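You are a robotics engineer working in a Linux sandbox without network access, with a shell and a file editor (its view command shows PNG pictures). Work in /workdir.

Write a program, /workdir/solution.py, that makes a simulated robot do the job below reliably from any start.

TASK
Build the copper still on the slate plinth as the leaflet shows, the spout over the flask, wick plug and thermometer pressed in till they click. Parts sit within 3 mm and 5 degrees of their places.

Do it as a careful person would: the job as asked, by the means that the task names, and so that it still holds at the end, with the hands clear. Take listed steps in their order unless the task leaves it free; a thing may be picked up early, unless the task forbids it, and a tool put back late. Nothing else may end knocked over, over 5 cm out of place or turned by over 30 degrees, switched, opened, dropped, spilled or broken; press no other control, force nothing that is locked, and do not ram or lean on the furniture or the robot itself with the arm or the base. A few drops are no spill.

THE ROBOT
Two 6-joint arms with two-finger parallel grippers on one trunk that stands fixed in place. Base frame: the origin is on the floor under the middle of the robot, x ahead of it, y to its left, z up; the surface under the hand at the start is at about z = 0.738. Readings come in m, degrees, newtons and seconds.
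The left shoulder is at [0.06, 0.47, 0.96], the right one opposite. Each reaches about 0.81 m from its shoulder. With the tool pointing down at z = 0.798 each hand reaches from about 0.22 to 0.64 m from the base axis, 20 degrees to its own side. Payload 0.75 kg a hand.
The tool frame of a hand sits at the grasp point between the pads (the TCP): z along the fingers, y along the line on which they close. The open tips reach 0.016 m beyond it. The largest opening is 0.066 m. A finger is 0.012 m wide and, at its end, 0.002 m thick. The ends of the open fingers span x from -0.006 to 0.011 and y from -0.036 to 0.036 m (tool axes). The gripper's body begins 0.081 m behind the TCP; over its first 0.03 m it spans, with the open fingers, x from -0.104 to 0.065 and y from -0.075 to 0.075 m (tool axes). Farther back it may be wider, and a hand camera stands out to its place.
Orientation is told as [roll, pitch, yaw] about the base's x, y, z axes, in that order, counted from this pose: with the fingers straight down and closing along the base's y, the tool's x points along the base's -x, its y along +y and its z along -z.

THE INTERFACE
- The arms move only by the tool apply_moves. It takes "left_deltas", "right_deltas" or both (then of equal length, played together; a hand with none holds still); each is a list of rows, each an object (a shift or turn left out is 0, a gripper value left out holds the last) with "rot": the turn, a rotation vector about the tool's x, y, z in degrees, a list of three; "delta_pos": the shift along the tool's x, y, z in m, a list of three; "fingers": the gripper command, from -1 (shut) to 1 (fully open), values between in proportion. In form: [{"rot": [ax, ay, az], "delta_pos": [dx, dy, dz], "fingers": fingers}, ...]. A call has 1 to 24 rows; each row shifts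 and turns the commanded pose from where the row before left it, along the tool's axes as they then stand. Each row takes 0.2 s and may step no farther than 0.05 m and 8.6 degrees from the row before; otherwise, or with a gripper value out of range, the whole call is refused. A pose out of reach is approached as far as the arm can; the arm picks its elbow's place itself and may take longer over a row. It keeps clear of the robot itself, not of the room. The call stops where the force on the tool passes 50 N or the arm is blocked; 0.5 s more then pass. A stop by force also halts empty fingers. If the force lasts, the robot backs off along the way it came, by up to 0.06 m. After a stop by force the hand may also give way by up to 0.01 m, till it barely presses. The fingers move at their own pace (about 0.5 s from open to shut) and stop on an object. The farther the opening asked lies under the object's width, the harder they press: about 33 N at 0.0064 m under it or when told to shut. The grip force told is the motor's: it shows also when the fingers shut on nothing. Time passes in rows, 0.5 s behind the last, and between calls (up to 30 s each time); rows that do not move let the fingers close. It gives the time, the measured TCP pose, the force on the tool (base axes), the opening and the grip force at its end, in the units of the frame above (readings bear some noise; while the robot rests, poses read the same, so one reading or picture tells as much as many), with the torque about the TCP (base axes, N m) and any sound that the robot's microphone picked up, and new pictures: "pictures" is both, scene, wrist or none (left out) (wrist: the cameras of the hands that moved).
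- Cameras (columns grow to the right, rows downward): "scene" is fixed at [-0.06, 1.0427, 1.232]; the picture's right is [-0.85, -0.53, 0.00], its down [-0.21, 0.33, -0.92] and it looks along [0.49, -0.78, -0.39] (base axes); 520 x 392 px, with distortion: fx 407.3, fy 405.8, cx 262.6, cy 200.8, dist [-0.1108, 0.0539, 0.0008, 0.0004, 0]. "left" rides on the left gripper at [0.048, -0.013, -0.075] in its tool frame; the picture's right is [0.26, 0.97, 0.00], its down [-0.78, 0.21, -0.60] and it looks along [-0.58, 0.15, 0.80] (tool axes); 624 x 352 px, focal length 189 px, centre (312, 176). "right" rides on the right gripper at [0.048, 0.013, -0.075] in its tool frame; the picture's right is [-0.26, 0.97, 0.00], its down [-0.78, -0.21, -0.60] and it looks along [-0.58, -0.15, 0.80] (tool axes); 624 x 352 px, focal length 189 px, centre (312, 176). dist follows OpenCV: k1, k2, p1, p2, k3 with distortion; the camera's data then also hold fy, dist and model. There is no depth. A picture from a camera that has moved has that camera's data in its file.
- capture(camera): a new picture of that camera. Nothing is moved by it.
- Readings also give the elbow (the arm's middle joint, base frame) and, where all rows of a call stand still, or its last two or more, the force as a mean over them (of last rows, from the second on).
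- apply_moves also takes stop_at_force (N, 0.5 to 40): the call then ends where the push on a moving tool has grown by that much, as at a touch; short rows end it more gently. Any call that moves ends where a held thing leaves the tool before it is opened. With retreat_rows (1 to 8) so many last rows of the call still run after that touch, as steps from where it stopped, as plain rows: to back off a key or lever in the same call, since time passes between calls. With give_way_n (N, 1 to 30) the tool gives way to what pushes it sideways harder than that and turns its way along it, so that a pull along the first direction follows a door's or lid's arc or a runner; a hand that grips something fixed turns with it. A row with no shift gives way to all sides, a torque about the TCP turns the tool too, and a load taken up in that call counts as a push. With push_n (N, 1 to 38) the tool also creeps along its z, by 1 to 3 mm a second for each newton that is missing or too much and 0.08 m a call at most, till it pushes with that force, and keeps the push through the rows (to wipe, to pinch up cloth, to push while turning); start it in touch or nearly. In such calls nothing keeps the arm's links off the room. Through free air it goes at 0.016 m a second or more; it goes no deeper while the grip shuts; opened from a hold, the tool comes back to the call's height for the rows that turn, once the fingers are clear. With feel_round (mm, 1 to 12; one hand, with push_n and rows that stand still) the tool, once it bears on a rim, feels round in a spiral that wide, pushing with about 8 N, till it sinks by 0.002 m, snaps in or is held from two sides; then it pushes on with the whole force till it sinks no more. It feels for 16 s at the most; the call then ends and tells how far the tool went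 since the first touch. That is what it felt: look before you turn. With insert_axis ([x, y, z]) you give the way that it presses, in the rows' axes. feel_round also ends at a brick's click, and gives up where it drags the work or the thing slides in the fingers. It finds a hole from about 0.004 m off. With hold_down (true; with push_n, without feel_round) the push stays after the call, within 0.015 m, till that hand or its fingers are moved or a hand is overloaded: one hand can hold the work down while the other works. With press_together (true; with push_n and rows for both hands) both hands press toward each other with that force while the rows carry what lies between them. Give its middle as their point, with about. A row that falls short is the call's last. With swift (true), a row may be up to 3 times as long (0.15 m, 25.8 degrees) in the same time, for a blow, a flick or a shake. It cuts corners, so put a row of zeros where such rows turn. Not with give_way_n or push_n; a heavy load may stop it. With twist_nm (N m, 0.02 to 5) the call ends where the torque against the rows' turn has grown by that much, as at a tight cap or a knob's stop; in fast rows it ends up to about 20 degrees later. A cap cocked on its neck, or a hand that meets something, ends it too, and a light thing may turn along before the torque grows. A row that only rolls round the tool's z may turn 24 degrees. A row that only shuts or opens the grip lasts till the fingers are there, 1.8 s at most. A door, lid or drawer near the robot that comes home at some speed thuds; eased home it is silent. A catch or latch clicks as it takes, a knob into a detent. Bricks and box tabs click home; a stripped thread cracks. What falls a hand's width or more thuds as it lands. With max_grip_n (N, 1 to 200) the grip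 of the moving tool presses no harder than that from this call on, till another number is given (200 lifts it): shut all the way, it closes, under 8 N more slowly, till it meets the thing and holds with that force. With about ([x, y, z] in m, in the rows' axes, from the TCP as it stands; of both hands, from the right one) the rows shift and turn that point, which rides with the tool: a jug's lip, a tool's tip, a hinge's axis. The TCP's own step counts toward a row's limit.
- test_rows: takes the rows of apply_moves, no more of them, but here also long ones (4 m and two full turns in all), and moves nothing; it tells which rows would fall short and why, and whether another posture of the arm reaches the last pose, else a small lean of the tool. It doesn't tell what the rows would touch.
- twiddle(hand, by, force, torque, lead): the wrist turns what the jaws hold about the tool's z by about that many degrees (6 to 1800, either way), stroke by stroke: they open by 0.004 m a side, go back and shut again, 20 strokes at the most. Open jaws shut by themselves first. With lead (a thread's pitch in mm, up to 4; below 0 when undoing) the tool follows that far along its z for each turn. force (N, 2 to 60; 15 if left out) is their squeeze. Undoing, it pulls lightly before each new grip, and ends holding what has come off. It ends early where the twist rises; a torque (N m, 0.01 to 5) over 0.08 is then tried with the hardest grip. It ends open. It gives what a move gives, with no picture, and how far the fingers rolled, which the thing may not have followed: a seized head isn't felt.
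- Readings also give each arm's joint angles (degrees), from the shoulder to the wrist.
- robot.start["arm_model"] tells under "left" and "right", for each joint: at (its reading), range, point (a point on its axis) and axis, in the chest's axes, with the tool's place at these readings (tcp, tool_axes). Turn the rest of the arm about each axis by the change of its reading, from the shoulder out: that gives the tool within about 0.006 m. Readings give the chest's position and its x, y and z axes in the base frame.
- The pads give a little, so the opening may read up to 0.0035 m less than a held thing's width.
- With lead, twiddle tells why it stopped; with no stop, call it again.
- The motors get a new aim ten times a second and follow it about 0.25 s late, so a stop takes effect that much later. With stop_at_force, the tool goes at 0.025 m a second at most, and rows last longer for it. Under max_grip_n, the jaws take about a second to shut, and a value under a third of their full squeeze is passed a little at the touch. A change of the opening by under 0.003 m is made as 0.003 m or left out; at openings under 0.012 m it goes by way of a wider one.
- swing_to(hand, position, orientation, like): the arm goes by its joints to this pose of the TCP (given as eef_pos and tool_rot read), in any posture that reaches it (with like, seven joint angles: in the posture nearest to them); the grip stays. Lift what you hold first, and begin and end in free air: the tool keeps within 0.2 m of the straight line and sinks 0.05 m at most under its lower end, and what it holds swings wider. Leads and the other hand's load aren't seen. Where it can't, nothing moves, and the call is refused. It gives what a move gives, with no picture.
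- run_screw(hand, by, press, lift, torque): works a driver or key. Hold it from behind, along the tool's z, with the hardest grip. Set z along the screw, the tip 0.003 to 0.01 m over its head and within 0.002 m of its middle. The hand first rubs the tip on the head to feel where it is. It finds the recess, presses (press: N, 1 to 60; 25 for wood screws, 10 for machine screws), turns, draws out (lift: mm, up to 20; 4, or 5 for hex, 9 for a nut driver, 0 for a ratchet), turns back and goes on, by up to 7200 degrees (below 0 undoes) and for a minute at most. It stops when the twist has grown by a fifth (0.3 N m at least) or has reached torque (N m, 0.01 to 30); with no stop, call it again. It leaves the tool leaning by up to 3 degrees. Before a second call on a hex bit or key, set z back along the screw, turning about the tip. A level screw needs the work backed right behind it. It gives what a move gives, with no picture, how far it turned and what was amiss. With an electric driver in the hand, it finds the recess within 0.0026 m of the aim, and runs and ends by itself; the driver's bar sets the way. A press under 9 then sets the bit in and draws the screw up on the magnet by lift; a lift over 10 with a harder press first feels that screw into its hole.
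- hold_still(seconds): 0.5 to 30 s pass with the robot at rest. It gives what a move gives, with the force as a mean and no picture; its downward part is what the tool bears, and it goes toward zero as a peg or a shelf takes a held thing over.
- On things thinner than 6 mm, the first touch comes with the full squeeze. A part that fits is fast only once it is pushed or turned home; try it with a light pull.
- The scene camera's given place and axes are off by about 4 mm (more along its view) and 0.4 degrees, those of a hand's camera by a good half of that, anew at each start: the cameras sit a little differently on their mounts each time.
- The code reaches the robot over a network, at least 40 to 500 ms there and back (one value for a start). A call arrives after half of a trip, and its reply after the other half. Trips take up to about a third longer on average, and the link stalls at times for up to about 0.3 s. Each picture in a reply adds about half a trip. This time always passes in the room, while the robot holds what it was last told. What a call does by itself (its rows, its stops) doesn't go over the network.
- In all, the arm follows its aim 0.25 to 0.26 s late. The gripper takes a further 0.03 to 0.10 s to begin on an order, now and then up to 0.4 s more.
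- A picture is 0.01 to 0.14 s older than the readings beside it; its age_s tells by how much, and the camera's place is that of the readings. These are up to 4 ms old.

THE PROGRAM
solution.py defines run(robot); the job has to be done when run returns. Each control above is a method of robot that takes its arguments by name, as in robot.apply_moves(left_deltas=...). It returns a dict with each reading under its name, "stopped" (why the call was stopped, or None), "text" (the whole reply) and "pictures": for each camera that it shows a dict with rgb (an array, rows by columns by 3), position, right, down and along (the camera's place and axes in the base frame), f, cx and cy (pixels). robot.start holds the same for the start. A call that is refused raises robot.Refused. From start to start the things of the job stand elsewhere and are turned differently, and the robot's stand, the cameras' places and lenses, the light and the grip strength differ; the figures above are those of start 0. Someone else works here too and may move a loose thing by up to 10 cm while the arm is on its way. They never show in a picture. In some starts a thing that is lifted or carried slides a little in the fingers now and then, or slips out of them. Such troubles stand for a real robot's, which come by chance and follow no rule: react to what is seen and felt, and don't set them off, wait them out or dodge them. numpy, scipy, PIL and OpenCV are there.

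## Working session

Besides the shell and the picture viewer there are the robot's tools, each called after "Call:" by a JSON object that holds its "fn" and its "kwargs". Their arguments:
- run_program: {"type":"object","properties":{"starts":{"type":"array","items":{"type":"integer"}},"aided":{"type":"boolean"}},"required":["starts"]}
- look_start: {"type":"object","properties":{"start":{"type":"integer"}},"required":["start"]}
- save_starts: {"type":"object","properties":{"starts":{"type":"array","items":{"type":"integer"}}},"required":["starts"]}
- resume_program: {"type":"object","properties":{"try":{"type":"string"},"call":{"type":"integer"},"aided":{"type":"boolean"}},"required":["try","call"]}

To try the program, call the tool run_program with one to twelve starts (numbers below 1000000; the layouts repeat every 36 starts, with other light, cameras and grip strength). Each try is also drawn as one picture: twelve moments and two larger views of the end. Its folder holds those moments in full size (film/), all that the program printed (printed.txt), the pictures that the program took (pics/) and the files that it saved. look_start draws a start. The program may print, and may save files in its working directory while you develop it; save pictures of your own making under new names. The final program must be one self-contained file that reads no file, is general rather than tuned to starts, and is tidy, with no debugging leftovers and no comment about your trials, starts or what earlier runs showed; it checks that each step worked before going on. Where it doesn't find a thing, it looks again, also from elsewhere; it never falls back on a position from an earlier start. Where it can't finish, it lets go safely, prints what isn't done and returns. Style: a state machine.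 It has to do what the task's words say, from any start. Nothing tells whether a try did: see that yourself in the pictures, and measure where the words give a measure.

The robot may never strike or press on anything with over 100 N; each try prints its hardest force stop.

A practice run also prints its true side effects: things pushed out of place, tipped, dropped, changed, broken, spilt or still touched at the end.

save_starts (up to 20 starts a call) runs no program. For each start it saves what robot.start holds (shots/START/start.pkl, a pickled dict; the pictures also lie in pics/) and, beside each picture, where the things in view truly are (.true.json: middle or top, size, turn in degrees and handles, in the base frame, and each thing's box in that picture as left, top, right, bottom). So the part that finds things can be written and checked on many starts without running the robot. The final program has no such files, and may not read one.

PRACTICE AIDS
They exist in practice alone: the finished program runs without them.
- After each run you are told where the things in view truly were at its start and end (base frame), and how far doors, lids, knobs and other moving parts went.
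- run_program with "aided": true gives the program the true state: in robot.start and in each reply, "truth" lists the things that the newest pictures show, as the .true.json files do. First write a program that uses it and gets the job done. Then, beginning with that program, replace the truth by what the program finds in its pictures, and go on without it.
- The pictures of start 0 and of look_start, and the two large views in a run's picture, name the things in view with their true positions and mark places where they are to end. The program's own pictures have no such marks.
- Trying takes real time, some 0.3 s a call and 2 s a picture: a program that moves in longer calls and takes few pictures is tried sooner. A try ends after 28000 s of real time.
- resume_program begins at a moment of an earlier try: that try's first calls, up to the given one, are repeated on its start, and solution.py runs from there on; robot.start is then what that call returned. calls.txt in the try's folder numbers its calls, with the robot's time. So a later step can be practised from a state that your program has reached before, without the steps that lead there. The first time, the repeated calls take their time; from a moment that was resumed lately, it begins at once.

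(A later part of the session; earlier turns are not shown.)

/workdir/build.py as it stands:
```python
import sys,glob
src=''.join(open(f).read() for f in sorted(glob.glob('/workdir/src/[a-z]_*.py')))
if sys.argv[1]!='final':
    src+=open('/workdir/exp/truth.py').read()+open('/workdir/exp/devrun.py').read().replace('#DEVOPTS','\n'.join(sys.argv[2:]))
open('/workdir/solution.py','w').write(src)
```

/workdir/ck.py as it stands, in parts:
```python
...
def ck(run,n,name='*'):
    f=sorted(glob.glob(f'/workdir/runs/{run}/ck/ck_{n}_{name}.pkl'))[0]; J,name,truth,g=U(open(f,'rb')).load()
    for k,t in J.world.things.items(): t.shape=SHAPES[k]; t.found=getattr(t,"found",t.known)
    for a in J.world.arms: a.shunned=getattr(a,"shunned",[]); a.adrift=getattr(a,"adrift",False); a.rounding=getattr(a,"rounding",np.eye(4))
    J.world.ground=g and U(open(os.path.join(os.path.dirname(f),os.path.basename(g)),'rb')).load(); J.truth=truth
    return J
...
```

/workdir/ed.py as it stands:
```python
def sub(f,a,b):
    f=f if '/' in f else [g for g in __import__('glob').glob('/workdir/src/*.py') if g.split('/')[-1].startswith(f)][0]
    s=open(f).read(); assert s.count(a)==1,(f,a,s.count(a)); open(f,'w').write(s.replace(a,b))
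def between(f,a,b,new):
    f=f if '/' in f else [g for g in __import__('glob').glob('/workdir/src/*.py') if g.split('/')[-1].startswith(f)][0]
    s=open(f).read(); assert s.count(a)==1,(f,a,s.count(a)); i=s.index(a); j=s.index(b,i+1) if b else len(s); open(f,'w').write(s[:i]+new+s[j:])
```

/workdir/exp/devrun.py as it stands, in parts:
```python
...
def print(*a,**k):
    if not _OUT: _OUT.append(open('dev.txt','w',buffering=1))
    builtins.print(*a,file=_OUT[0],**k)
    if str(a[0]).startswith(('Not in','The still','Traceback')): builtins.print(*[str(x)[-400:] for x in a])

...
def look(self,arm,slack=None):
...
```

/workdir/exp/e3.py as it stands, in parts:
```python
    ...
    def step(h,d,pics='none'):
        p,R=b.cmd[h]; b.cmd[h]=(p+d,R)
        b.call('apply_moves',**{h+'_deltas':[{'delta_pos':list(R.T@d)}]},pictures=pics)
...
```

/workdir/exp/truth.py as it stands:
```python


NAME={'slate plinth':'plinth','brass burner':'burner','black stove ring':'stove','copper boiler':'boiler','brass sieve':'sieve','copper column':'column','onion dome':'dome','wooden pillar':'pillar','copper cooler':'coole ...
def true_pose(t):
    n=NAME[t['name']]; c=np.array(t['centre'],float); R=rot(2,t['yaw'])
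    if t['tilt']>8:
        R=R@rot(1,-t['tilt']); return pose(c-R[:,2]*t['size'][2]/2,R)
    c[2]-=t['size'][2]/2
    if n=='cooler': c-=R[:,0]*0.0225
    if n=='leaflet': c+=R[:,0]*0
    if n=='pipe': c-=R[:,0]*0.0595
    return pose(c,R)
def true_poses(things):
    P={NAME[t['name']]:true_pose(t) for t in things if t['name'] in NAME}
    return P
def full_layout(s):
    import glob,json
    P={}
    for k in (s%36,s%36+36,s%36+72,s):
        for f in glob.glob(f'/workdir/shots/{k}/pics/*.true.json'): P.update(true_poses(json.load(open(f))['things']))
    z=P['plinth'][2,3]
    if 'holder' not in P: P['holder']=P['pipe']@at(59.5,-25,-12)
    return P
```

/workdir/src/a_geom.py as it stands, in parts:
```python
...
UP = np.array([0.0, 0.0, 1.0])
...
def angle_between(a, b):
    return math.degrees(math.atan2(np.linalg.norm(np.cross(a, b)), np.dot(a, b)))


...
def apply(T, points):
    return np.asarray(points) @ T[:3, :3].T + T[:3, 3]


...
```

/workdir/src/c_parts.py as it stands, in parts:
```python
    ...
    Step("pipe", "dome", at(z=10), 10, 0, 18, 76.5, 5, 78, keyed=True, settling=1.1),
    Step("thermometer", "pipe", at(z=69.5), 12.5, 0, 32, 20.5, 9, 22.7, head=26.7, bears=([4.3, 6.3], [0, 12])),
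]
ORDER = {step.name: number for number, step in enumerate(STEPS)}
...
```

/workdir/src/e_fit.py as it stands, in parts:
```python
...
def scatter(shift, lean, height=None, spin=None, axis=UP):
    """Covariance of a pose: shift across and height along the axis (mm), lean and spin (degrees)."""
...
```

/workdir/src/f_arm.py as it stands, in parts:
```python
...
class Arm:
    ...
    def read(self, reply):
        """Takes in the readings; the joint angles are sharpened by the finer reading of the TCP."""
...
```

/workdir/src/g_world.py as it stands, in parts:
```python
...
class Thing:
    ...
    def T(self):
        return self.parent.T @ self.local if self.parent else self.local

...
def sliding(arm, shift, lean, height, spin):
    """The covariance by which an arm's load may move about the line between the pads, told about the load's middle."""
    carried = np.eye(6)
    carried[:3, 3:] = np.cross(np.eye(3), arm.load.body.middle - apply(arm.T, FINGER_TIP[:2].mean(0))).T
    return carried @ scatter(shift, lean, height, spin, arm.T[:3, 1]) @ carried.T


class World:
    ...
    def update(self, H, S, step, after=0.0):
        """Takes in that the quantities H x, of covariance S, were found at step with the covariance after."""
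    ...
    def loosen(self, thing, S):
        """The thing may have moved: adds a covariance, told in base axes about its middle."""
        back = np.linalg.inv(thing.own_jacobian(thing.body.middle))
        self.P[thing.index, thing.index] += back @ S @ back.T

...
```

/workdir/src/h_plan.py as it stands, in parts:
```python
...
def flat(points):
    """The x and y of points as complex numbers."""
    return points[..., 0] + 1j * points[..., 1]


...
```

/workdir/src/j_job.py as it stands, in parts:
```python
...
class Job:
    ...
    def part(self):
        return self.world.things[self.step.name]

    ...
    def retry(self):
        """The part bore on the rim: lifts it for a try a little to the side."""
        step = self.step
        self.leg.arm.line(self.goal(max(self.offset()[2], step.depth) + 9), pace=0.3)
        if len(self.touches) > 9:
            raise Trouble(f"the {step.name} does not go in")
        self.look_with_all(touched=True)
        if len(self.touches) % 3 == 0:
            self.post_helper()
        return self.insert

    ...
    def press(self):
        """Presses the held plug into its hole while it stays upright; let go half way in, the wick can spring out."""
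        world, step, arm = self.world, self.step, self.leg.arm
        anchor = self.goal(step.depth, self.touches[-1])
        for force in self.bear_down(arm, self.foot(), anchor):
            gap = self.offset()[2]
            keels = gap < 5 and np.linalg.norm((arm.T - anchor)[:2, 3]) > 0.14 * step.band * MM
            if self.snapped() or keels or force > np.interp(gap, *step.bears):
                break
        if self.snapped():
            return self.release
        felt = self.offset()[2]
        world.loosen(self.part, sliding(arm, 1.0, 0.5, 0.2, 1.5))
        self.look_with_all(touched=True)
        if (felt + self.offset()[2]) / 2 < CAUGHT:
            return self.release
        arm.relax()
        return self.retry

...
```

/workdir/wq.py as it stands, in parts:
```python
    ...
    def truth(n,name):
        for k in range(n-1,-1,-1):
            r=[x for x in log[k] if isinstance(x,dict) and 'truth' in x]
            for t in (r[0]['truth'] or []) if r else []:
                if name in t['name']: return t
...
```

```bash
cd /workdir && cat pv.py ck.py; cat exp/devrun.py; ls runs/080_start309/ck | tail -50 | tr '\n' ' '
```

```text
from ov import *
# pv.py RUN thing half k n...: crops round the true place of a thing
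run,name,half,k=sys.argv[1],sys.argv[2],int(sys.argv[3]),int(sys.argv[4]); ims=[]
log=pickle.load(open(f'runs/{run}/log.pkl','rb'))
for n in map(int,sys.argv[5:]):
    fs=sorted(glob.glob(f'runs/{run}/looks/*.pkl'),key=lambda f:abs(int(f[-8:-4])-n)); l=pickle.load(open(fs[0],'rb')); raw={}
    for m,_,_,r in log:
        if m<=l['n']+8: raw.update({t['name']:t for t in r.get('truth') or []})
    c=[t['centre'] for t in raw.values() if NAME.get(t['name'])==name][0]
    p=apply(l['bodies']['plinth']@inv(true_poses(raw.values())['plinth']),np.array(c))
    ims.append(label(crop(mkview(l),p,half,k,bodies(l)),f"{l['n']} {np.linalg.norm(l['camera'][:3,3]-p):.2f}"))
mont(ims,max(1,1300//(2*half*k)),'v/o.png',1)
from ov import *
import types
class U(pickle.Unpickler):
    def find_class(s,m,n): return globals()[n] if n in('Job','World','Arm','Thing','Step','Leg','Ground','Body','Shape','Lathe','Block') else super().find_class(m,n)
def ck(run,n,name='*'):
    f=sorted(glob.glob(f'/workdir/runs/{run}/ck/ck_{n}_{name}.pkl'))[0]; J,name,truth,g=U(open(f,'rb')).load()
    for k,t in J.world.things.items(): t.shape=SHAPES[k]; t.found=getattr(t,"found",t.known)
    for a in J.world.arms: a.shunned=getattr(a,"shunned",[]); a.adrift=getattr(a,"adrift",False); a.rounding=getattr(a,"rounding",np.eye(4))
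    J.world.ground=g and U(open(os.path.join(os.path.dirname(f),os.path.basename(g)),'rb')).load(); J.truth=truth
    return J
ST={s.name:s for s in STEPS}
def gmap(W):
    G=W.ground; im=np.dstack([G.room*0,np.minimum(G.room*4000,120),G.height*850]).astype(np.uint8)
    for b in W.bodies():
        c=np.round((apply(b.T,b.shape.points)-G.origin)/CELL).astype(int); im[c[:,0],c[:,1]]=255,200,200
    return im[::-1,::-1].copy()
if __name__=='__main__':
    mont([label(gmap(ck(*a.split(':')).world),a) for a in sys.argv[1:]],3,'v/o.png',1.4)


# ======================= development wrapper
import pickle, time, os, json, traceback
np.set_printoptions(precision=1, suppress=True, linewidth=170)
DEV=dict(aided=True, resume=None, stop=None)
#DEVOPTS
import builtins
_OUT=[]
def print(*a,**k):
    if not _OUT: _OUT.append(open('dev.txt','w',buffering=1))
    builtins.print(*a,file=_OUT[0],**k)
    if str(a[0]).startswith(('Not in','The still','Traceback')): builtins.print(*[str(x)[-400:] for x in a])

def overlay(view, bodies, k=2):
    im=cv2.resize((255*(view.rgb[:,:,::-1]/255.)**.75).astype(np.uint8),None,fx=k,fy=k,interpolation=cv2.INTER_CUBIC)
    for b in bodies:
        e=Edges(view,b,[o for o in bodies if o is not b]); s=e.support(view)
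        for (x,y),q in zip((e.uv+.5)*k-.5,s): cv2.circle(im,(int(round(x)),int(round(y))),0,(255,255,0) if q>.4 else (255,0,255),-1)
    return im[::-1,::-1].copy()

class Logged:
    def __init__(s, robot):
        s.r=robot; s.start=robot.start; s.Refused=robot.Refused; s.log=[]; s.n=0; s.truth={}; s.fresh={}; s.pic=None; s.t=0; s.centres={}
        s.see(robot.start)
    def see(s,r):
        if r.get('truth'):
            s.fresh=true_poses(r['truth']); s.truth.update(s.fresh); s.raw=r['truth']; s.centres.update({NAME[t['name']]:t['centre'] for t in s.raw if t['name'] in NAME})
    def __getattr__(s, name):
        if name.startswith('__'): raise AttributeError(name)
        def f(**k):
            try: r=getattr(s.r,name)(**k)
            except s.Refused as e: print('  REFUSED',name,str(e)[:300]); raise
            s.n+=1; s.t=r.get('time_s',s.t)
            if k.get('pictures'): s.see(r); s.pic=r['pictures']['left' if 'left_deltas' in k else 'right']
            if r.get('stopped') or 'out of reach' in r['text']: print('  STOPPED',s.n,r.get('stopped'),[l for l in r['text'].split('\n') if 'reach' in l])
            snd=[l for l in r['text'].split('\n') if 'sound' in l.lower() or 'heard' in l.lower() or 'click' in l.lower() or 'thud' in l.lower()]
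            if snd: print('  SOUND',s.n,snd)
            s.log.append((s.n,name,k,{a:b for a,b in r.items() if a!='pictures'})); return r
        return f

LOOKS=[]; NOTES=[]
_fit=fit
def fit(view,body,*a,**k):
    m=_fit(view,body,*a,**k)
    if len(NOTES)<60: NOTES.append((body.name,None if m is None else (round(float(m.support),2),m.count,round(m.surprise))))
    return m
_look=World.look
def look(self,arm,slack=None):
    NOTES.clear(); t0=time.process_time(); view,seen=_look(self,arm,slack); R=self.robot; t1=time.process_time()
    LOOKS.append(dict(n=R.n,hand=arm.hand,pic=R.pic,camera=view.camera,clear=(view.clear>0),bodies={b.name:b.T for b in self.bodies()},truth=dict(R.fresh),raw=getattr(R,'raw',None),state=STATE[0],q=[a.q for a in self.arms],opening=[a.opening for a in self.arms],tools=[a.T for a in self.arms],mounts=[a.camera.local for a in self.arms],floor=self.table.T[2,3],step=JOB[0].step and JOB[0].step.name))
    l=LOOKS.pop(); l['clear']=cv2.imencode('.png',l['clear'].astype(np.uint8))[1]; l['pic']=dict(l['pic'],rgb=cv2.imencode('.png',l['pic']['rgb'])[1]); os.makedirs('looks',exist_ok=True); pickle.dump(l,open(f'looks/{R.n:04d}.pkl','wb'))
    j=JOB[0]; focus=[j.step.name,j.step.base] if j.step else []
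    o=' '.join(f'{n[:4]}{m}' for n,m in NOTES if n in focus or (m and m[0]<.3 and m[1]>50))
    if j.step and j.step.name in R.fresh:
        ref='plinth' if STATE[0] in('approach','poise','grasp','lift','heave') else j.step.base
        if ref in R.truth:
            e=(j.part.T[:3,3]-self.things[ref].T[:3,3])-(R.truth[j.step.name][:3,3]-R.truth[ref][:3,3]); o+=f' | err vs {ref[:4]} {e*1e3}'
        o+=f" tilt {angle_between(j.part.T[:3,2],UP):.1f}/{[t['tilt'] for t in R.raw if NAME.get(t['name'])==j.step.name]}"
    print(f'   look {R.n} {arm.hand[0]} {t1-t0:.1f}s',o.replace(', ',','))
    return view,seen
World.look=look
_settle=Arm.settle
def settle(self,goal,point,*a,**k):
    n=self.robot.n; r=_settle(self,goal,point,*a,**k); m=self.miss(goal,apply(self.T,point)); print(f'   settle {self.robot.n-n}x',m[:3]*1e3,np.degrees(m[3:])); return r
Arm.settle=settle
_line=Arm.line
def line(self,goal,pace=.5,learn=True):
    _line(self,goal,pace,learn)
    if not learn: m=self.miss(goal,self.T[:3,3]); print(f'   line {self.robot.n} at',JOB[0].offset() if self.load else np.r_[m[:3]*1e3,np.degrees(m[3:])],f'behind {-m[2]*1e3:.1f}','F',self.wrench[:3])
Arm.line=line
_push=Arm.push
def push(self,force,point,anchor):
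    r=_push(self,force,point,anchor); print(f'   push {self.robot.n} at',JOB[0].offset() if self.load else (self.T[:3,3]-anchor[:3,3])*1e3,f'F {self.bearing():.1f} {self.wrench[2]}'); return r
Arm.push=push
OFF=lambda a: JOB[0].offset() if a.load else (apply(a.T,[.0036,0,.016])-apply(JOB[0].part.T,[0,0,JOB[0].step.head*MM]))/MM
_sink=Arm.sink; _command=Arm.command; TRACE=[]
def command(self,aims,pace=1.):
    r=_command(self,aims,pace)
    if TRACE: TRACE.append('%.1f,%.1f,%.1f(o%.2f F%.1f)'%(*OFF(self),self.aim[1]-self.q[1]-self.lead[0,1],self.bearing()))
    return r
Arm.command=command
def sink(self,point,drop):
    TRACE.append('%.1f,%.1f,%.1f(F%.1f)'%(*OFF(self),self.bearing()))
    try: r=_sink(self,point,drop); print(f'   sink {self.robot.n} {r}',*TRACE); return r
    finally: TRACE.clear()
Arm.sink=sink
_travel=Arm.travel
def travel(self,route):
    _travel(self,route); print(f'   travel {self.hand[0]} {len(route)} ->',np.round(self.angles),'off',self.angles-route[-1])
Arm.travel=travel
_stray=World.stray
def stray(self,thing,views,seat):
    r=_stray(self,thing,views,seat)
    if r is not None: print('   stray',thing.name,(r.T[:3,3]-thing.T[:3,3])*1e3,round(angle_between(r.T[:3,2],thing.T[:3,2])))
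    if STATE[0]!='check': return r
    R=self.robot; st=JOB[0].step
    if st.name in R.fresh and st.base in R.truth and (not JOB[0].leg or JOB[0].leg.final): print('   true seat',st.name[:4],[t['tilt'] for t in R.raw if NAME.get(t['name'])==st.name],(R.truth[st.name][:3,3]-R.truth[st.base][:3,3])@R.truth['plinth'][:3,:3]*1e3-st.seat[:3,3]*1e3,'pl',(apply(inv(R.truth['plinth']),R.truth[st.name][:3,3])-(inv(self.things['plinth'].T)@drawn_place(self,st))[:3,3])*1e3,'est',(thing.T[:3,3]-drawn_place(self,st)[:3,3])@R.truth['plinth'][:3,:3]*1e3)
    return r
World.stray=stray
STATE=['']; JOB=[None]; GROUND=[None,None]

_picture=World.picture
def picture(self,arm):
    v=_picture(self,arm); R=self.robot; v.n=R.n
    if STATE[0]=='survey':
        os.makedirs('sv',exist_ok=True); pickle.dump(dict(n=R.n,hand=arm.hand,q=[a.q for a in self.arms],opening=[a.opening for a in self.arms],pic=dict(R.pic,rgb=cv2.imencode('.png',R.pic['rgb'])[1]),truth=getattr(R,'raw',None)),open(f'sv/{R.n:04d}.pkl','wb'))
    return v
World.picture=picture
def star(W,b):
    R=W.robot
    if b.name not in R.centres or 'plinth' not in R.truth: return ''
    d=np.linalg.norm(apply(W.things['plinth'].T@inv(R.truth['plinth']),R.centres[b.name])-b.middle)
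    return f'*{d*1e3:.0f}mm' if d<.03 else ''
def told(W,f): return f'{f.contrast*100:.0f},{f.support*100:.0f}@{f.body.middle[0]*100:.0f},{f.body.middle[1]*100:.0f}t{angle_between(f.body.T[:3,2],UP):.0f}'+star(W,f.body)
FINDS=[]
_finds=Finder.finds
def finds(self,thing,rests,count):
    r=_finds(self,thing,rests,count); FINDS.extend(r); return r
Finder.finds=finds
_locate=Job.locate
def locate(self,finder,thing):
    FINDS.clear(); t0=time.process_time(); r=_locate(self,finder,thing)
    print('   find',thing.name,'YES' if thing.known else 'no',star(self.world,thing.body) if thing.known else '',*[told(self.world,f) for f in FINDS],f'{time.process_time()-t0:.0f}s'); return r
Job.locate=locate
_review=World.review
def review(self,views):
    r=_review(self,views); print('   review',len(views),[t.name for t in r]); return r
World.review=review
def verdict(job,R,robot):
    raw={}
    for _,_,_,r in R.log:
        for t in r.get('truth') or []: raw[t['name']]=t
    for c in('scene','left','right'):
        for t in robot.capture(camera=c).get('truth') or []: raw[t['name']]=t
    P=true_poses(raw.values()); raw={NAME[n]:t for n,t in raw.items() if n in NAME}; W=job.world; o=[]
    if 'plinth' not in P: return
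    for st in STEPS:
        if st.name not in P: continue
        d=((inv(P['plinth'])@P[st.name])-(inv(W.things['plinth'].T)@drawn_place(W,st)))[:3,3]*1e3; t=raw[st.name]
        yaw=wrap(t['yaw']-raw['plinth']['yaw'])*st.keyed
        if np.linalg.norm(d)>2.2 or t['tilt']>2 or abs(yaw)>1: o.append(f"{st.name} {math.hypot(*d[:2]):.1f} z{d[2]:.1f} t{t['tilt']} y{yaw:.0f};")
    print('VERDICT',*o); builtins.print('VERDICT',*o)
def run(robot):
    R=Logged(robot)
    import sys,types; m=types.ModuleType(__name__); m.__dict__.update(globals()); sys.modules[__name__]=m
    if DEV['resume']:
        job,name,R.truth,g=pickle.load(open(DEV['resume'],'rb')); job.world.robot=R; job.world.ground=g and pickle.load(open(os.path.join(os.path.dirname(DEV['resume']),os.path.basename(g)),'rb'))
        for n,t in job.world.things.items(): t.shape=SHAPES[n]
        for a in job.world.arms: a.robot=R; a.rounding=getattr(a,'rounding',np.eye(4)); a.adrift|=DEV.get('resync',False); a.held=getattr(a,'held',a.opening)
        for s in [job.step]+([job.leg.step] if job.leg else []):
            if s and s.name in ORDER: s.__dict__.update({k:getattr(STEPS[ORDER[s.name]],k) for k in('bears','depth','head')})
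        job.slippery=getattr(job,'slippery',False)
        R.n=int(DEV['resume'].split('ck_')[1].split('_')[0]); exec(DEV.get('patch','')); name=DEV.get('state',name)
    else: job=Job(R); name='begin'
    JOB[0]=job
    os.makedirs('ck',exist_ok=True); t0=time.time()
    try:
        state=getattr(job,name)
        while state:
            name=state.__name__.replace('aided_',''); STATE[0]=name
            print(f"{name} {job.step.name if job.step else ''} call {R.n} t={R.t:.0f} real={time.time()-t0:.0f}"+(f' {job.leg.arm.hand} onto={job.leg.onto.name} risk={job.step.risk:.0f} cost={job.leg.cost:.1f} q={np.round(job.leg.pick)}' if name=='approach' else ''))
            job.world.robot=None
            for a in job.world.arms: a.robot=None
            for t in job.world.things.values(): t.shape=None
            views,job.views,lead,job.lead,ground,job.world.ground=job.views,[],job.lead,None,job.world.ground,None
            if ground is not GROUND[0]: GROUND[:]=[ground,os.path.abspath(f'ck/ground_{R.n}.pkl')]; pickle.dump(ground,open(GROUND[1],'wb'))
            try: pickle.dump((job,name,R.truth,GROUND[1]),open(f'ck/ck_{R.n}_{name}.pkl','wb'))
            except Exception as e: print('no ck',e)
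            job.views,job.lead,job.world.ground=views,lead,ground
            for n,t in job.world.things.items(): t.shape=SHAPES[n]
            job.world.robot=R
            for a in job.world.arms: a.robot=R
            if DEV['stop'] and job.step and (job.step.name,name)==tuple(DEV['stop']): break
            try: state=state()
            except Trouble as t: print('TROUBLE',R.n,name,t); state=job.recover
            except (ValueError,R.Refused): print(traceback.format_exc()); state=job.recover
            if job.troubles>=2*TROUBLES or DEV.get('once') and state==job.recover: break
        missing=[s.name for s in STEPS if not (job.world.things[s.name].built and job.world.things[s.name].known)]
        print("Not in place: " + ", ".join(missing) if missing else "The still is built.")
        if DEV.get('state')!='exp': verdict(job,R,robot)
    except Exception: print(traceback.format_exc())
    finally:
        pickle.dump(R.log,open('log.pkl','wb'))
ck_822_insert.pkl ck_831_lower.pkl ck_839_release.pkl ck_842_check.pkl ck_844_approach.pkl ck_844_choose.pkl ck_851_poise.pkl ck_856_grasp.pkl ck_859_lift.pkl ck_861_carry.pkl ck_863_set_down.pkl ck_870_release.pkl ck_873_check.pkl ck_874_approach.pkl ck_874_choose.pkl ck_878_poise.pkl ck_883_grasp.pkl ck_886_lift.pkl ck_888_carry.pkl ck_88_approach.pkl ck_88_choose.pkl ck_891_align.pkl ck_8_survey.pkl ck_900_insert.pkl ck_907_lower.pkl ck_918_release.pkl ck_91_tow.pkl ck_921_check.pkl ck_923_approach.pkl ck_923_choose.pkl ck_929_poise.pkl ck_933_grasp.pkl ck_936_lift.pkl ck_938_carry.pkl ck_941_align.pkl ck_947_insert.pkl ck_959_lower.pkl ck_970_release.pkl ck_973_check.pkl ck_979_approach.pkl ck_979_choose.pkl ck_985_poise.pkl ck_988_grasp.pkl ck_993_lift.pkl ck_995_carry.pkl ck_998_align.pkl ground_1347.pkl ground_1355.pkl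 ground_52.pkl ground_59.pkl 
```

```bash
cd /workdir && python build.py dev >/dev/null && cat > z.py <<'E'
from ck import *
run=sys.argv[1]; n0=int(sys.argv[2]); n1=int(sys.argv[3])
log={m:r for m,_,_,r in pickle.load(open(f'runs/{run}/log.pkl','rb'))}
class Fake:
    def apply_moves(s,**k): return s.reply
for mode in (0,1):
    J=ck(run,n0); W=J.world; F=Fake()
    for a in W.arms: a.robot=F
    arm=J.leg.arm; last=None; out=[]
    for f in sorted(glob.glob(f'runs/{run}/looks/*.pkl')):
        n=int(f[-8:-4])
        if not n0<n<=n1: continue
        l=pickle.load(open(f,'rb')); pic=dict(l['pic'],rgb=cv2.imdecode(l['pic']['rgb'],1))
        F.reply=dict(log[n],pictures={l['hand']:pic}); eye=[a for a in W.arms if a.hand==l['hand']][0]
        if l['state']=='press' and eye is arm:
            for a in W.arms: a.read(F.reply)
            W.loosen(J.part, sliding(arm,1,.5,.2,1.5) if mode==0 else sliding(arm,.2,.5,.2,3)+scatter(0,0,1.0))
        if l['state'] in('press','retry') and eye is arm:
            feet=apply(arm.T,J.feet())
            for t in W.things.values():
                if t.built and abs(flat(feet-t.T[:3,3])).min()<.01: W.loosen(t,scatter(.5,.1))
        W.look(eye,{W.things['plinth']:scatter(6,0,0,5)})
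        if eye is arm:
            tr=true_poses(l['raw']); J.truth.update(tr); tr=J.truth; b=J.step.base; nm=J.step.name
            e=(J.part.T-W.things[b].T)[:3,3]-(tr[nm]-tr[b])[:3,3]
            out.append(f"{n}{l['state'][0]} {np.round(e*1e3,1)} {angle_between(J.part.T[:3,2],UP):.0f}/{[t['tilt'] for t in l['raw'] if NAME.get(t['name'])==nm]}")
    print(mode,'; '.join(out))
E
python z.py 080_start309 1171 1282
```

```text
0 1174p [3.2 1.  2.8] 1/[4]; 1178r [2.6 1.3 2.3] 1/[6]; 1182i [3.7 1.1 2.1] 0/[6]; 1196p [4.5 1.9 3.3] 0/[7]; 1200r [4.6 0.4 2.4] 0/[8]; 1204i [5.5 0.5 2.6] 1/[8]; 1214p [5.9 1.4 2.6] 0/[8]; 1218r [5.7 1.3 2.5] 0/[8]; 1224i [5.8 1.3 2.7] 1/[8]; 1235p [5.6 0.8 2.7] 0/[8]; 1239r [ 5.8 -1.4  2.9] 0/[9]; 1243i [ 6.2 -1.5  2.6] 0/[9]; 1253p [ 6.3 -1.5  3.2] 0/[10]; 1257r [ 7.2 -0.8  3.1] 0/[10]; 1261i [ 7.8 -0.6  3.4] 0/[10]; 1271p [ 7.9 -0.7  3.4] 0/[11]; 1275r [ 7.5 -0.8  3.7] 0/[11]; 1281i [ 8.3 -1.   3.4] 0/[12]
1 1174p [0.9 0.1 0.7] 7/[4]; 1178r [-0.3  0.2  0.1] 9/[6]; 1182i [ 0.6  0.  -0. ] 9/[6]; 1196p [0.5 0.6 0.8] 10/[7]; 1200r [-0.  -1.1 -0.2] 11/[8]; 1204i [ 0.5 -1.1 -0.1] 11/[8]; 1214p [ 0.4 -0.2 -0. ] 11/[8]; 1218r [ 0.1 -0.3 -0.2] 12/[8]; 1224i [-0.  -0.4 -0.1] 11/[8]; 1235p [-0.5 -0.9 -0.2] 11/[8]; 1239r [-0.6 -3.2  0.1] 12/[9]; 1243i [-0.5 -3.5 -0.2] 12/[9]; 1253p [-1.5 -3.6  0.2] 13/[10]; 1257r [-0.7 -2.9 -0. ] 13/[10]; 1261i [-0.3 -2.8  0.2] 13/[10]; 1271p [-0.8 -3.1 -0.1] 14/[11]; 1275r [-1.4 -3.3  0.2] 14/[11]; 1281i [-0.6 -3.6 -0. ] 14/[12]
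```

```bash
cd /workdir && cat > e.py <<'E'
from ed import *
sub('j_',"sliding(arm, 1.0, 0.5, 0.2, 1.5))","sliding(arm, 0.2, 0.5, 0.2, 2.5) + scatter(0, 0, 1.0))")
sub('c_',"head=26.7, bears=([4.3, 6.3], [0, 12])),","head=26.7,\n         bears=([4.3, 6.3, 11.9, 12.5], [0, 12, 12, 0])),")
sub('j_',"if len(self.touches) > 9:","if len(self.touches) > (5 if step.clicks else 9):")
E
python e.py && sed -i "s/^        for s in \[job.step\]+(\[job.leg.step\] if job.leg else \[\]):/        for s in []:/; /job.slippery=/d" exp/devrun.py && python build.py dev && cp -r src old/src_ctx19a
```

```text
(no output)
```

Call:
{"fn": "run_program", "kwargs": {"starts": [255,311,314,317,320], "aided": true}}

```text
start 255: the program ran to its end; ended at 2388 s after 1030 calls; force stops 0; side effects: still wick on the floor; picture: runs/081_start255/film.png
truly, at the start (base frame, m): slate plinth middle [0.627, -0.101, 0.748], turned 12.0 degrees; brass burner middle [0.564, 0.164, 0.749], turned 154.0 degrees; black stove ring middle [0.382, -0.036, 0.764], turned -109.0 degrees; copper boiler middle [0.486, 0.278, 0.775], turned 123.0 degrees; brass sieve middle [0.304, 0.08, 0.752], turned 146.0 degrees; copper column middle [0.443, 0.131, 0.76], turned -9.0 degrees; onion dome middle [0.325, 0.228, 0.767], turned 170.0 degrees; wooden pillar middle [0.378, -0.273, 0.776], turned -18.0 degrees; copper cooler middle [0.289, -0.425, 0.776], turned -119.0 degrees; cooling coil middle [0.387, -0.133, 0.782], turned 47.0 degrees; receiving flask middle [0.408, -0.371, 0.766], turned -174.0 degrees; swan neck pipe middle [0.569, -0.349, 0.788], turned -64.0 degrees; wick plug middle [0.55, -0.466, 0.752], turned 78.0 degrees; round thermometer middle [0.415,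 -0.486, 0.748], turned -60.0 degrees; pipe holder middle [0.546, -0.36, 0.768], turned -64.0 degrees
truly, at the end (base frame, m): slate plinth middle [0.587, -0.114, 0.748], turned -14.0 degrees; brass burner middle [0.505, -0.093, 0.769], turned 99.0 degrees; black stove ring middle [0.381, -0.036, 0.764], turned -109.0 degrees; copper boiler middle [0.541, 0.291, 0.775], turned 123.0 degrees; brass sieve middle [0.304, 0.08, 0.752], turned 146.0 degrees; copper column middle [0.443, 0.131, 0.76], turned -9.0 degrees; onion dome middle [0.325, 0.228, 0.767], turned 170.0 degrees; wooden pillar middle [0.62, -0.123, 0.796], turned 63.0 degrees; copper cooler middle [0.289, -0.425, 0.776], turned -119.0 degrees; cooling coil middle [0.387, -0.133, 0.782], turned 47.0 degrees; receiving flask middle [0.692, -0.141, 0.786], turned 108.0 degrees; swan neck pipe middle [0.569, -0.349, 0.788], turned -64.0 degrees; round thermometer middle [0.415, -0.486, 0.748], turned -60.0 degrees; knurled spindle middle [0.433, 0.476, 0.785], turned -91.0 degrees; black hand wheel middle [0.348, 0.484, 0.751], turned -91.0 degrees; black thumb nut middle [0.349, 0.562, 0.752], turned -91.0 degrees
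Not in place: wick, stove, boiler, sieve, column, dome, cooler, coil, pipe, thermometer
VERDICT wick 610.9 z-769.5 t90 y0; stove 136.2 z-19.5 t0 y-0; boiler 386.2 z-69.5 t0 y0; sieve 265.1 z-130.0 t0 y0; column 232.7 z-139.5 t0 y0; dome 368.2 z-179.5 t0 y-0; cooler 427.9 z-94.2 t0 y-105; coil 234.2 z-104.2 t0 y0; pipe 205.7 z-177.5 t0 y-50; thermometer 402.6 z-259.5 t0 y-0;

start 311: the program ran to its end; ended at 1724 s after 1090 calls; force stops 0; side effects: none; picture: runs/081_start311/film.png
truly, at the start (base frame, m): slate plinth middle [0.393, 0.092, 0.758], turned -78.0 degrees; brass burner middle [0.258, 0.121, 0.759], turned -18.0 degrees; black stove ring middle [0.244, -0.018, 0.774], turned -9.0 degrees; copper boiler middle [0.402, 0.408, 0.785], turned -10.0 degrees; brass sieve middle [0.314, 0.317, 0.762], turned 9.0 degrees; copper column middle [0.225, 0.399, 0.77], turned -117.0 degrees; onion dome middle [0.225, 0.301, 0.777], turned 119.0 degrees; wooden pillar middle [0.648, -0.008, 0.786], turned 64.0 degrees; copper cooler middle [0.324, -0.379, 0.786], turned 9.0 degrees; cooling coil middle [0.37, -0.235, 0.792], turned 165.0 degrees; receiving flask middle [0.369, -0.124, 0.776], turned 136.0 degrees; swan neck pipe middle [0.593, -0.287, 0.798], turned -96.0 degrees; wick plug middle [0.251, -0.118, 0.754], turned -107.0 degrees; round thermometer middle [0.633, -0.369, 0.758], turned 115.0 degrees; knurled spindle middle [0.342, 0.519, 0.795], turned -86.0 degrees; black hand wheel middle [0.257, 0.52, 0.761], turned -86.0 degrees
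truly, at the end (base frame, m): slate plinth middle [0.393, 0.092, 0.758], turned -78.0 degrees; brass burner middle [0.375, 0.175, 0.779], turned 0.0 degrees; black stove ring middle [0.376, 0.176, 0.794], turned 16.0 degrees; copper boiler middle [0.376, 0.176, 0.855], turned -44.0 degrees; copper column middle [0.376, 0.175, 0.91], turned -136.0 degrees; onion dome middle [0.376, 0.176, 0.957], turned 122.0 degrees; wooden pillar middle [0.401, 0.058, 0.806], turned 163.0 degrees; copper cooler middle [0.407, 0.036, 0.88], turned -77.0 degrees; swan neck pipe middle [0.39, 0.117, 0.975], turned -77.0 degrees; wick plug middle [0.375, 0.175, 0.798], turned -80.0 degrees; round thermometer middle [0.377, 0.175, 1.017], turned -39.0 degrees; knurled spindle middle [0.342, 0.519, 0.795], turned -86.0 degrees; black hand wheel middle [0.257, 0.52, 0.761], turned -86.0 degrees; brass spacer middle [0.336, 0.594, 0.775], turned -86.0 degrees; black thumb nut middle [0.251, 0.597, 0.762], turned -86.0 degrees; peg board middle [0.292, 0.59, 0.771], turned -86.0 degrees
The still is built.
VERDICT

start 314: the program ran to its end; ended at 1537 s after 960 calls; force stops 0; side effects: none; picture: runs/081_start314/film.png
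truly, at the start (base frame, m): slate plinth middle [0.413, -0.066, 0.749], turned -82.0 degrees; brass burner middle [0.244, 0.38, 0.749], turned 149.0 degrees; black stove ring middle [0.603, -0.059, 0.764], turned -165.0 degrees; copper boiler middle [0.411, 0.164, 0.775], turned -73.0 degrees; brass sieve middle [0.255, 0.013, 0.753], turned -15.0 degrees; copper column middle [0.29, 0.247, 0.76], turned 76.0 degrees; onion dome middle [0.429, 0.337, 0.767], turned 136.0 degrees; wooden pillar middle [0.273, -0.254, 0.776], turned -4.0 degrees; copper cooler middle [0.385, -0.303, 0.777], turned -11.0 degrees; cooling coil middle [0.269, -0.34, 0.782], turned 17.0 degrees; swan neck pipe middle [0.604, -0.344, 0.788], turned -101.0 degrees; wick plug middle [0.52, -0.092, 0.745], turned 75.0 degrees; round thermometer middle [0.293, -0.493, 0.749], turned -153.0 degrees; pipe holder middle [0.579, -0.34, 0.768], turned -101.0 degrees; leaflet middle [0.595, 0.363, 0.868], turned -86.0 degrees; knurled spindle middle [0.3, 0.47, 0.786], turned -85.0 degrees
truly, at the end (base frame, m): slate plinth middle [0.367, -0.075, 0.749], turned -82.0 degrees; brass burner middle [0.355, 0.008, 0.769], turned -168.0 degrees; black stove ring middle [0.356, 0.009, 0.784], turned -174.0 degrees; copper boiler middle [0.356, 0.009, 0.845], turned -90.0 degrees; copper column middle [0.356, 0.009, 0.9], turned 62.0 degrees; onion dome middle [0.356, 0.008, 0.947], turned 102.0 degrees; wooden pillar middle [0.371, -0.11, 0.796], turned 0.0 degrees; copper cooler middle [0.373, -0.133, 0.871], turned -82.0 degrees; receiving flask middle [0.381, -0.181, 0.787], turned 24.0 degrees; knurled spindle middle [0.3, 0.47, 0.786], turned -85.0 degrees; brass spacer middle [0.294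, 0.545, 0.766], turned -85.0 degrees; black hand wheel middle [0.215, 0.47, 0.751], turned -85.0 degrees; black thumb nut middle [0.208, 0.548, 0.752], turned -85.0 degrees; brass spacer middle [0.287, 0.615, 0.766], turned -85.0 degrees; peg board middle [0.249, 0.541, 0.761], turned -85.0 degrees; black thumb nut middle [0.202, 0.612, 0.752], turned -85.0 degrees
The still is built.
VERDICT cooler 2.3 z-0.2 t0 y0;

start 317: the program ran to its end; ended at 2456 s after 1221 calls; force stops 0; side effects: none; picture: runs/081_start317/film.png
truly, at the start (base frame, m): slate plinth middle [0.61, -0.178, 0.758], turned -29.0 degrees; brass burner middle [0.448, 0.275, 0.758], turned -126.0 degrees; black stove ring middle [0.357, 0.208, 0.773], turned 180.0 degrees; copper boiler middle [0.532, 0.056, 0.784], turned 58.0 degrees; brass sieve middle [0.341, -0.116, 0.762], turned 161.0 degrees; copper column middle [0.379, 0.071, 0.769], turned -12.0 degrees; onion dome middle [0.341, 0.305, 0.776], turned 87.0 degrees; wooden pillar middle [0.422, -0.351, 0.785], turned -120.0 degrees; copper cooler middle [0.371, -0.454, 0.786], turned -170.0 degrees; cooling coil middle [0.638, -0.388, 0.791], turned -117.0 degrees; receiving flask middle [0.384, -0.226, 0.775], turned -148.0 degrees; swan neck pipe middle [0.552, -0.433, 0.797], turned -94.0 degrees; wick plug middle [0.32, -0.293, 0.754], turned -146.0 degrees; round thermometer middle [0.408, -0.134, 0.758], turned 149.0 degrees; pipe holder middle [0.527, -0.432, 0.777], turned -94.0 degrees; knurled spindle middle [0.484, 0.408, 0.795], turned -94.0 degrees
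truly, at the end (base frame, m): slate plinth middle [0.61, -0.178, 0.758], turned -29.0 degrees; brass burner middle [0.536, -0.136, 0.778], turned 174.0 degrees; black stove ring middle [0.536, -0.137, 0.793], turned 33.0 degrees; copper boiler middle [0.537, -0.136, 0.854], turned 46.0 degrees; copper column middle [0.537, -0.136, 0.909], turned -38.0 degrees; onion dome middle [0.536, -0.136, 0.956], turned 50.0 degrees; wooden pillar middle [0.64, -0.195, 0.805], turned -135.0 degrees; copper cooler middle [0.661, -0.206, 0.88], turned -28.0 degrees; cooling coil middle [0.641, -0.195, 0.897], turned -100.0 degrees; receiving flask middle [0.704, -0.23, 0.795], turned -90.0 degrees; swan neck pipe middle [0.527, -0.428, 0.761], turned -79.0 degrees; round thermometer middle [0.408, -0.134, 0.758], turned 149.0 degrees; black thumb nut middle [0.405, 0.499, 0.761], turned -94.0 degrees; black hand wheel middle [0.399, 0.421, 0.76], turned -94.0 degrees; knurled spindle middle [0.484, 0.408, 0.795], turned -94.0 degrees; black thumb nut middle [0.41, 0.564, 0.761], turned -94.0 degrees
Not in place: pipe, thermometer
VERDICT pipe 331.4 z-170.6 t94 y-50; thermometer 127.7 z-259.5 t0 y0;

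start 320: the program ran to its end; ended at 1965 s after 1269 calls; force stops 0; side effects: none; picture: runs/081_start320/film.png
truly, at the start (base frame, m): slate plinth middle [0.545, -0.021, 0.749], turned -169.0 degrees; brass burner middle [0.462, 0.176, 0.75], turned 57.0 degrees; black stove ring middle [0.243, 0.208, 0.765], turned -174.0 degrees; copper boiler middle [0.47, 0.288, 0.776], turned 99.0 degrees; brass sieve middle [0.272, 0.082, 0.753], turned -100.0 degrees; copper column middle [0.367, 0.135, 0.761], turned 180.0 degrees; onion dome middle [0.343, 0.343, 0.768], turned 21.0 degrees; wooden pillar middle [0.274, -0.221, 0.777], turned -146.0 degrees; copper cooler middle [0.333, -0.428, 0.777], turned -108.0 degrees; cooling coil middle [0.595, -0.191, 0.783], turned 131.0 degrees; receiving flask middle [0.325, -0.001, 0.767], turned 166.0 degrees; swan neck pipe middle [0.482, -0.344, 0.789], turned -90.0 degrees; wick plug middle [0.587, -0.324, 0.745], turned -134.0 degrees; round thermometer middle [0.575, -0.395, 0.749], turned 82.0 degrees; knurled spindle middle [0.353, 0.456, 0.786], turned -89.0 degrees; leaflet middle [0.664, 0.321, 0.868], turned -89.0 degrees
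truly, at the end (base frame, m): slate plinth middle [0.508, -0.039, 0.749], turned 167.0 degrees; brass burner middle [0.591, -0.058, 0.77], turned -74.0 degrees; black stove ring middle [0.59, -0.058, 0.785], turned 102.0 degrees; copper boiler middle [0.589, -0.057, 0.846], turned 153.0 degrees; copper column middle [0.59, -0.057, 0.901], turned 153.0 degrees; onion dome middle [0.591, -0.057, 0.948], turned -104.0 degrees; wooden pillar middle [0.473, -0.032, 0.797], turned -149.0 degrees; copper cooler middle [0.45, -0.027, 0.871], turned 169.0 degrees; cooling coil middle [0.473, -0.032, 0.888], turned 142.0 degrees; receiving flask middle [0.403, -0.015, 0.787], turned 160.0 degrees; swan neck pipe middle [0.533, -0.044, 0.966], turned 168.0 degrees; round thermometer middle [0.591, -0.057, 1.009], turned 60.0 degrees; knurled spindle middle [0.353, 0.456, 0.786], turned -89.0 degrees; brass spacer middle [0.352, 0.531, 0.766], turned -89.0 degrees; black hand wheel middle [0.268, 0.461, 0.752], turned -89.0 degrees; brass spacer middle [0.35, 0.601, 0.766], turned -89.0 degrees
The still is built.
VERDICT cooler 1.8 z-0.2 t0 y2;
```

```bash
cd /workdir; ./ds.sh $(ls runs | grep ^081); python wr.py wick 081 | cut -c1-300;  python wr.py thermometer 081 | cut -c1-300
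```

```text
== 081_start255
surv@8 no-colu stray pipe [ 1.1 -1.5 5.7] 0 no-wick insp@52 | plin@58R>tc6 | plin@84R>tc1 | plin@114R>tc7 | burn@141L>tc3 | burn@175Rc1 | flas@227Rc5 | pill@282Rc2 | wick@327Rc5 retr@368 stray wick [-0.1 0.9 2.6] 13 t16 s7.6z6 p8.5 e0.3 push@394 stray wick [-0.8 -2.3 -0.4] 15 t15 s4.9z4 p4.9 e1.1 push@429 t15 s4.3z4 p4.3 e2.2 push@458 t16 s4.4z4 p4.5 e2.2 | wick@487Rc2 t61 s98.9z-35 p98.7 e0.7 <TROUBLE 534 check the wick has not stayed where it was put> surv@536 no-wick insp@583 insp@589 | wick@595R>tc13 <TROUBLE 614 carry the right arm fell short (stopped in row 2 (right ha> thud615 surv@618 stray wick [-0.2 0.1 2.9] 16 no-wick insp@663 insp@669 surv@678 insp@723 insp@729 insp@741 no-wick insp@751 surv@759 insp@805 insp@811 insp@823 insp@834 no-wick insp@841 insp@851 insp@859 insp@870 insp@880 surv@889 no-wick insp@934 insp@940 insp@949 insp@960 insp@967 insp@976 no-wick insp@983 insp@992 insp@999 insp@1008 insp@1018 <Not in place: wick, stove, boiler, sieve, column, dome, cooler, coil, > <VERDICT wick 610.9 z-769.5 t90 y0; stove 136.2 z-19.5 t0 y-0; boiler 386.2 z-69.5 t0 y0; sieve 265.1 z-130.0 t0 y0; column 232.7 z-139.5 t0 y0; dome 368.2 z-179.5 t0 y-0;>
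== 081_start311
surv@8 no-pill no-pipe no-ther no-wick insp@52 | burn@61Lc1 retr@114 | flas@145Rc1 | pill@190R>tc7 | pill@221Lc1 | wick@279R>tc12 | wick@307R>tc6 | wick@335Lc1 snap384 t1 s0.0 p0.3 e0.2 push@389 | stov@408Lc2 | boil@461Lc1 | siev@514Lc1 | colu@570Lc2 | dome@625Lc1 | cool@671Rc4 | coil@732Rc2 | pipe@795Rc7 | ther@858Rc6 <TROUBLE 890 align the pipe is not where it was> put_@890 thud893 surv@905 no-pipe insp@952 | pipe@959Rsc13 | ther@1008Lc1 t0 s0.7z5 p1.7 e1.3 push@1060 snap1074 <The still is built.> <VERDICT>
== 081_start314
surv@8 no-flas no-wick insp@52 ?wick | burn@60Lc2 <TROUBLE 84 align the plinth is not where it was> put_@84 surv@98 | burn@144Lc2 | flas@193Rc1 | pill@244Rc1 | wick@299R>tc6 | wick@330Lc1 snap372 t3 s0.0 p1.5 e0.1 push@377 | stov@401Rc4 | boil@457Lc1 | siev@508Lc2 | colu@563Lc1 | dome@617Lc1 | cool@667Rc3 | coil@722Rc1 | pipe@782Rc3 <TROUBLE 797 lift the right arm fell short (stopped in row 4 (right han> surv@801 stray pipe [-0. 0.3 10.5] 5 | pipe@848Rc3 | ther@898Rc2 snap946 <The still is built.> <VERDICT cooler 2.3 z-0.2 t0 y0;>
== 081_start317
surv@8 no-wick insp@52 | burn@59L>tc3 | burn@91Rc1 | flas@144Rc3 | pill@195Rc2 <TROUBLE 203 approach the pillar is not where it was> surv@204 | pill@249Rc2 | wick@305R>tc5 | wick@336Rc1 snap382 push@387 | stov@408L>tc6 | stov@438Rc2 <TROUBLE 454 carry the right arm fell short (stopped in row 6 (right ha> surv@458 no-stov insp@504 | stov@511R>tc8 <TROUBLE 522 lift the right arm fell short (stopped in row 14 (right ha> surv@526 insp@572 | stov@579R>tsc11 | stov@611Rc4 | boil@671Rc3 | siev@734Rc1 | colu@784Rc2 | dome@844L>tc4 | dome@870Rc2 | cool@925Rc4 | coil@988Rc2 | pipe@1053Rc3 <TROUBLE 1069 lift the right arm fell short (the pipe left the tool)> surv@1073 stray pipe [-3.6 0.8 -1.4] 5 no-pipe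 insp@1119 <TROUBLE 1127 choose no grip takes the pipe to its place> surv@1127 <TROUBLE 1173 choose no grip takes the pipe to its place> surv@1173 <TROUBLE 1218 choose no grip takes the pipe to its place> <Not in place: pipe, thermometer> <VERDICT pipe 331.4 z-170.6 t94 y-50; thermometer 127.7 z-259.5 t0 y0;>
== 081_start320
surv@8 no-ther no-wick insp@52 | plin@59L>tc5 | plin@92L>tc3 <TROUBLE 106 tow the left arm fell short (stopped in row 14 (left hand)> surv@109 | plin@154L>tc3 <TROUBLE 171 tow the left arm fell short (stopped in row 12 (left hand)> surv@174 | plin@218L>tc3 | plin@249R>tc5 | plin@277L>tc1 | burn@307L>tc5 <TROUBLE 310 approach the burner is not where it was> surv@311 | burn@355L>tc5 | burn@390Rc3 | flas@445Rc1 | pill@498Rc1 | wick@548R>tc14 | wick@579R>tc7 stray wick [-1.6 0.1 -1. ] 2 | wick@609Rc3 snap654 t2 s1.0 p1.2 e0.8 push@659 <TROUBLE 666 push_home the wick is not where it was> surv@667 | stov@714L>tc7 | stov@737Rc4 | boil@790Lc5 | siev@849Rc3 | colu@898Rc2 t0 s0.0 p2.1 e1.3 | dome@957Lc6 | cool@1019Rc4 | coil@1076Rc1 retr@1113 t0 s1.0 p2.2 e1.3 | pipe@1156Rc5 | ther@1218Rc3 snap1255 <The still is built.> <VERDICT cooler 1.8 z-0.2 t0 y2;>
081 255 lean33 8t16:1 7t16:4 7t17:5-8 6t29:7 5t36:11-11 |5t36 |5t18 |5t16
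081 255 lean9 8t2:1-1 8t3:2-5 7t3:6-7 6t3:13-13 |6t3 |8t21 |-38t39
081 311 lean1 7t3:2-2 6t3:5-8 5t3:9 5t4:11 4t7:13-14 3t6:14-13 3t1:15-16 2t1:15 -0t1:16 |-0t1 |-0t1 |-0t1
081 314 lean4 9t2:0-0 9t1:0 8t2:1 7t3:2 5t4:5 4t4:6 1t4:8 1t3:12 |-0t3 |1t3 |1t3
081 317 lean3 8t1:3-2 9t1:-2 7t2:3 5t2:9 5t1:8-10 4t1:13-16 -0t0:15 |-0t0 |-0t0 |-0t0
081 320 lean29 9t1:1 7t4:3-3 6t4:6 6t5:8 4t7:11-12 4t6:14 4t5:14 4t4:15 4t2:16 -0t2:17 |-0t2 |-0t2 |-0t2
081 311 lean1 9t1:-1 6t1:-1 4t1:3-4 |4t0 |4t0 |4t0
081 314 lean12 11t1:-3 10t1:0 8t1:-1 7t1:1 5t1:2-4 4t1:6 1t1:8 0t1:6-10 |1t1 |0t0 |0t0
081 320 lean42 8t3:-2 5t3:-3 2t3:5 0t3:2-5 |0t3 |0t0 |0t0
```

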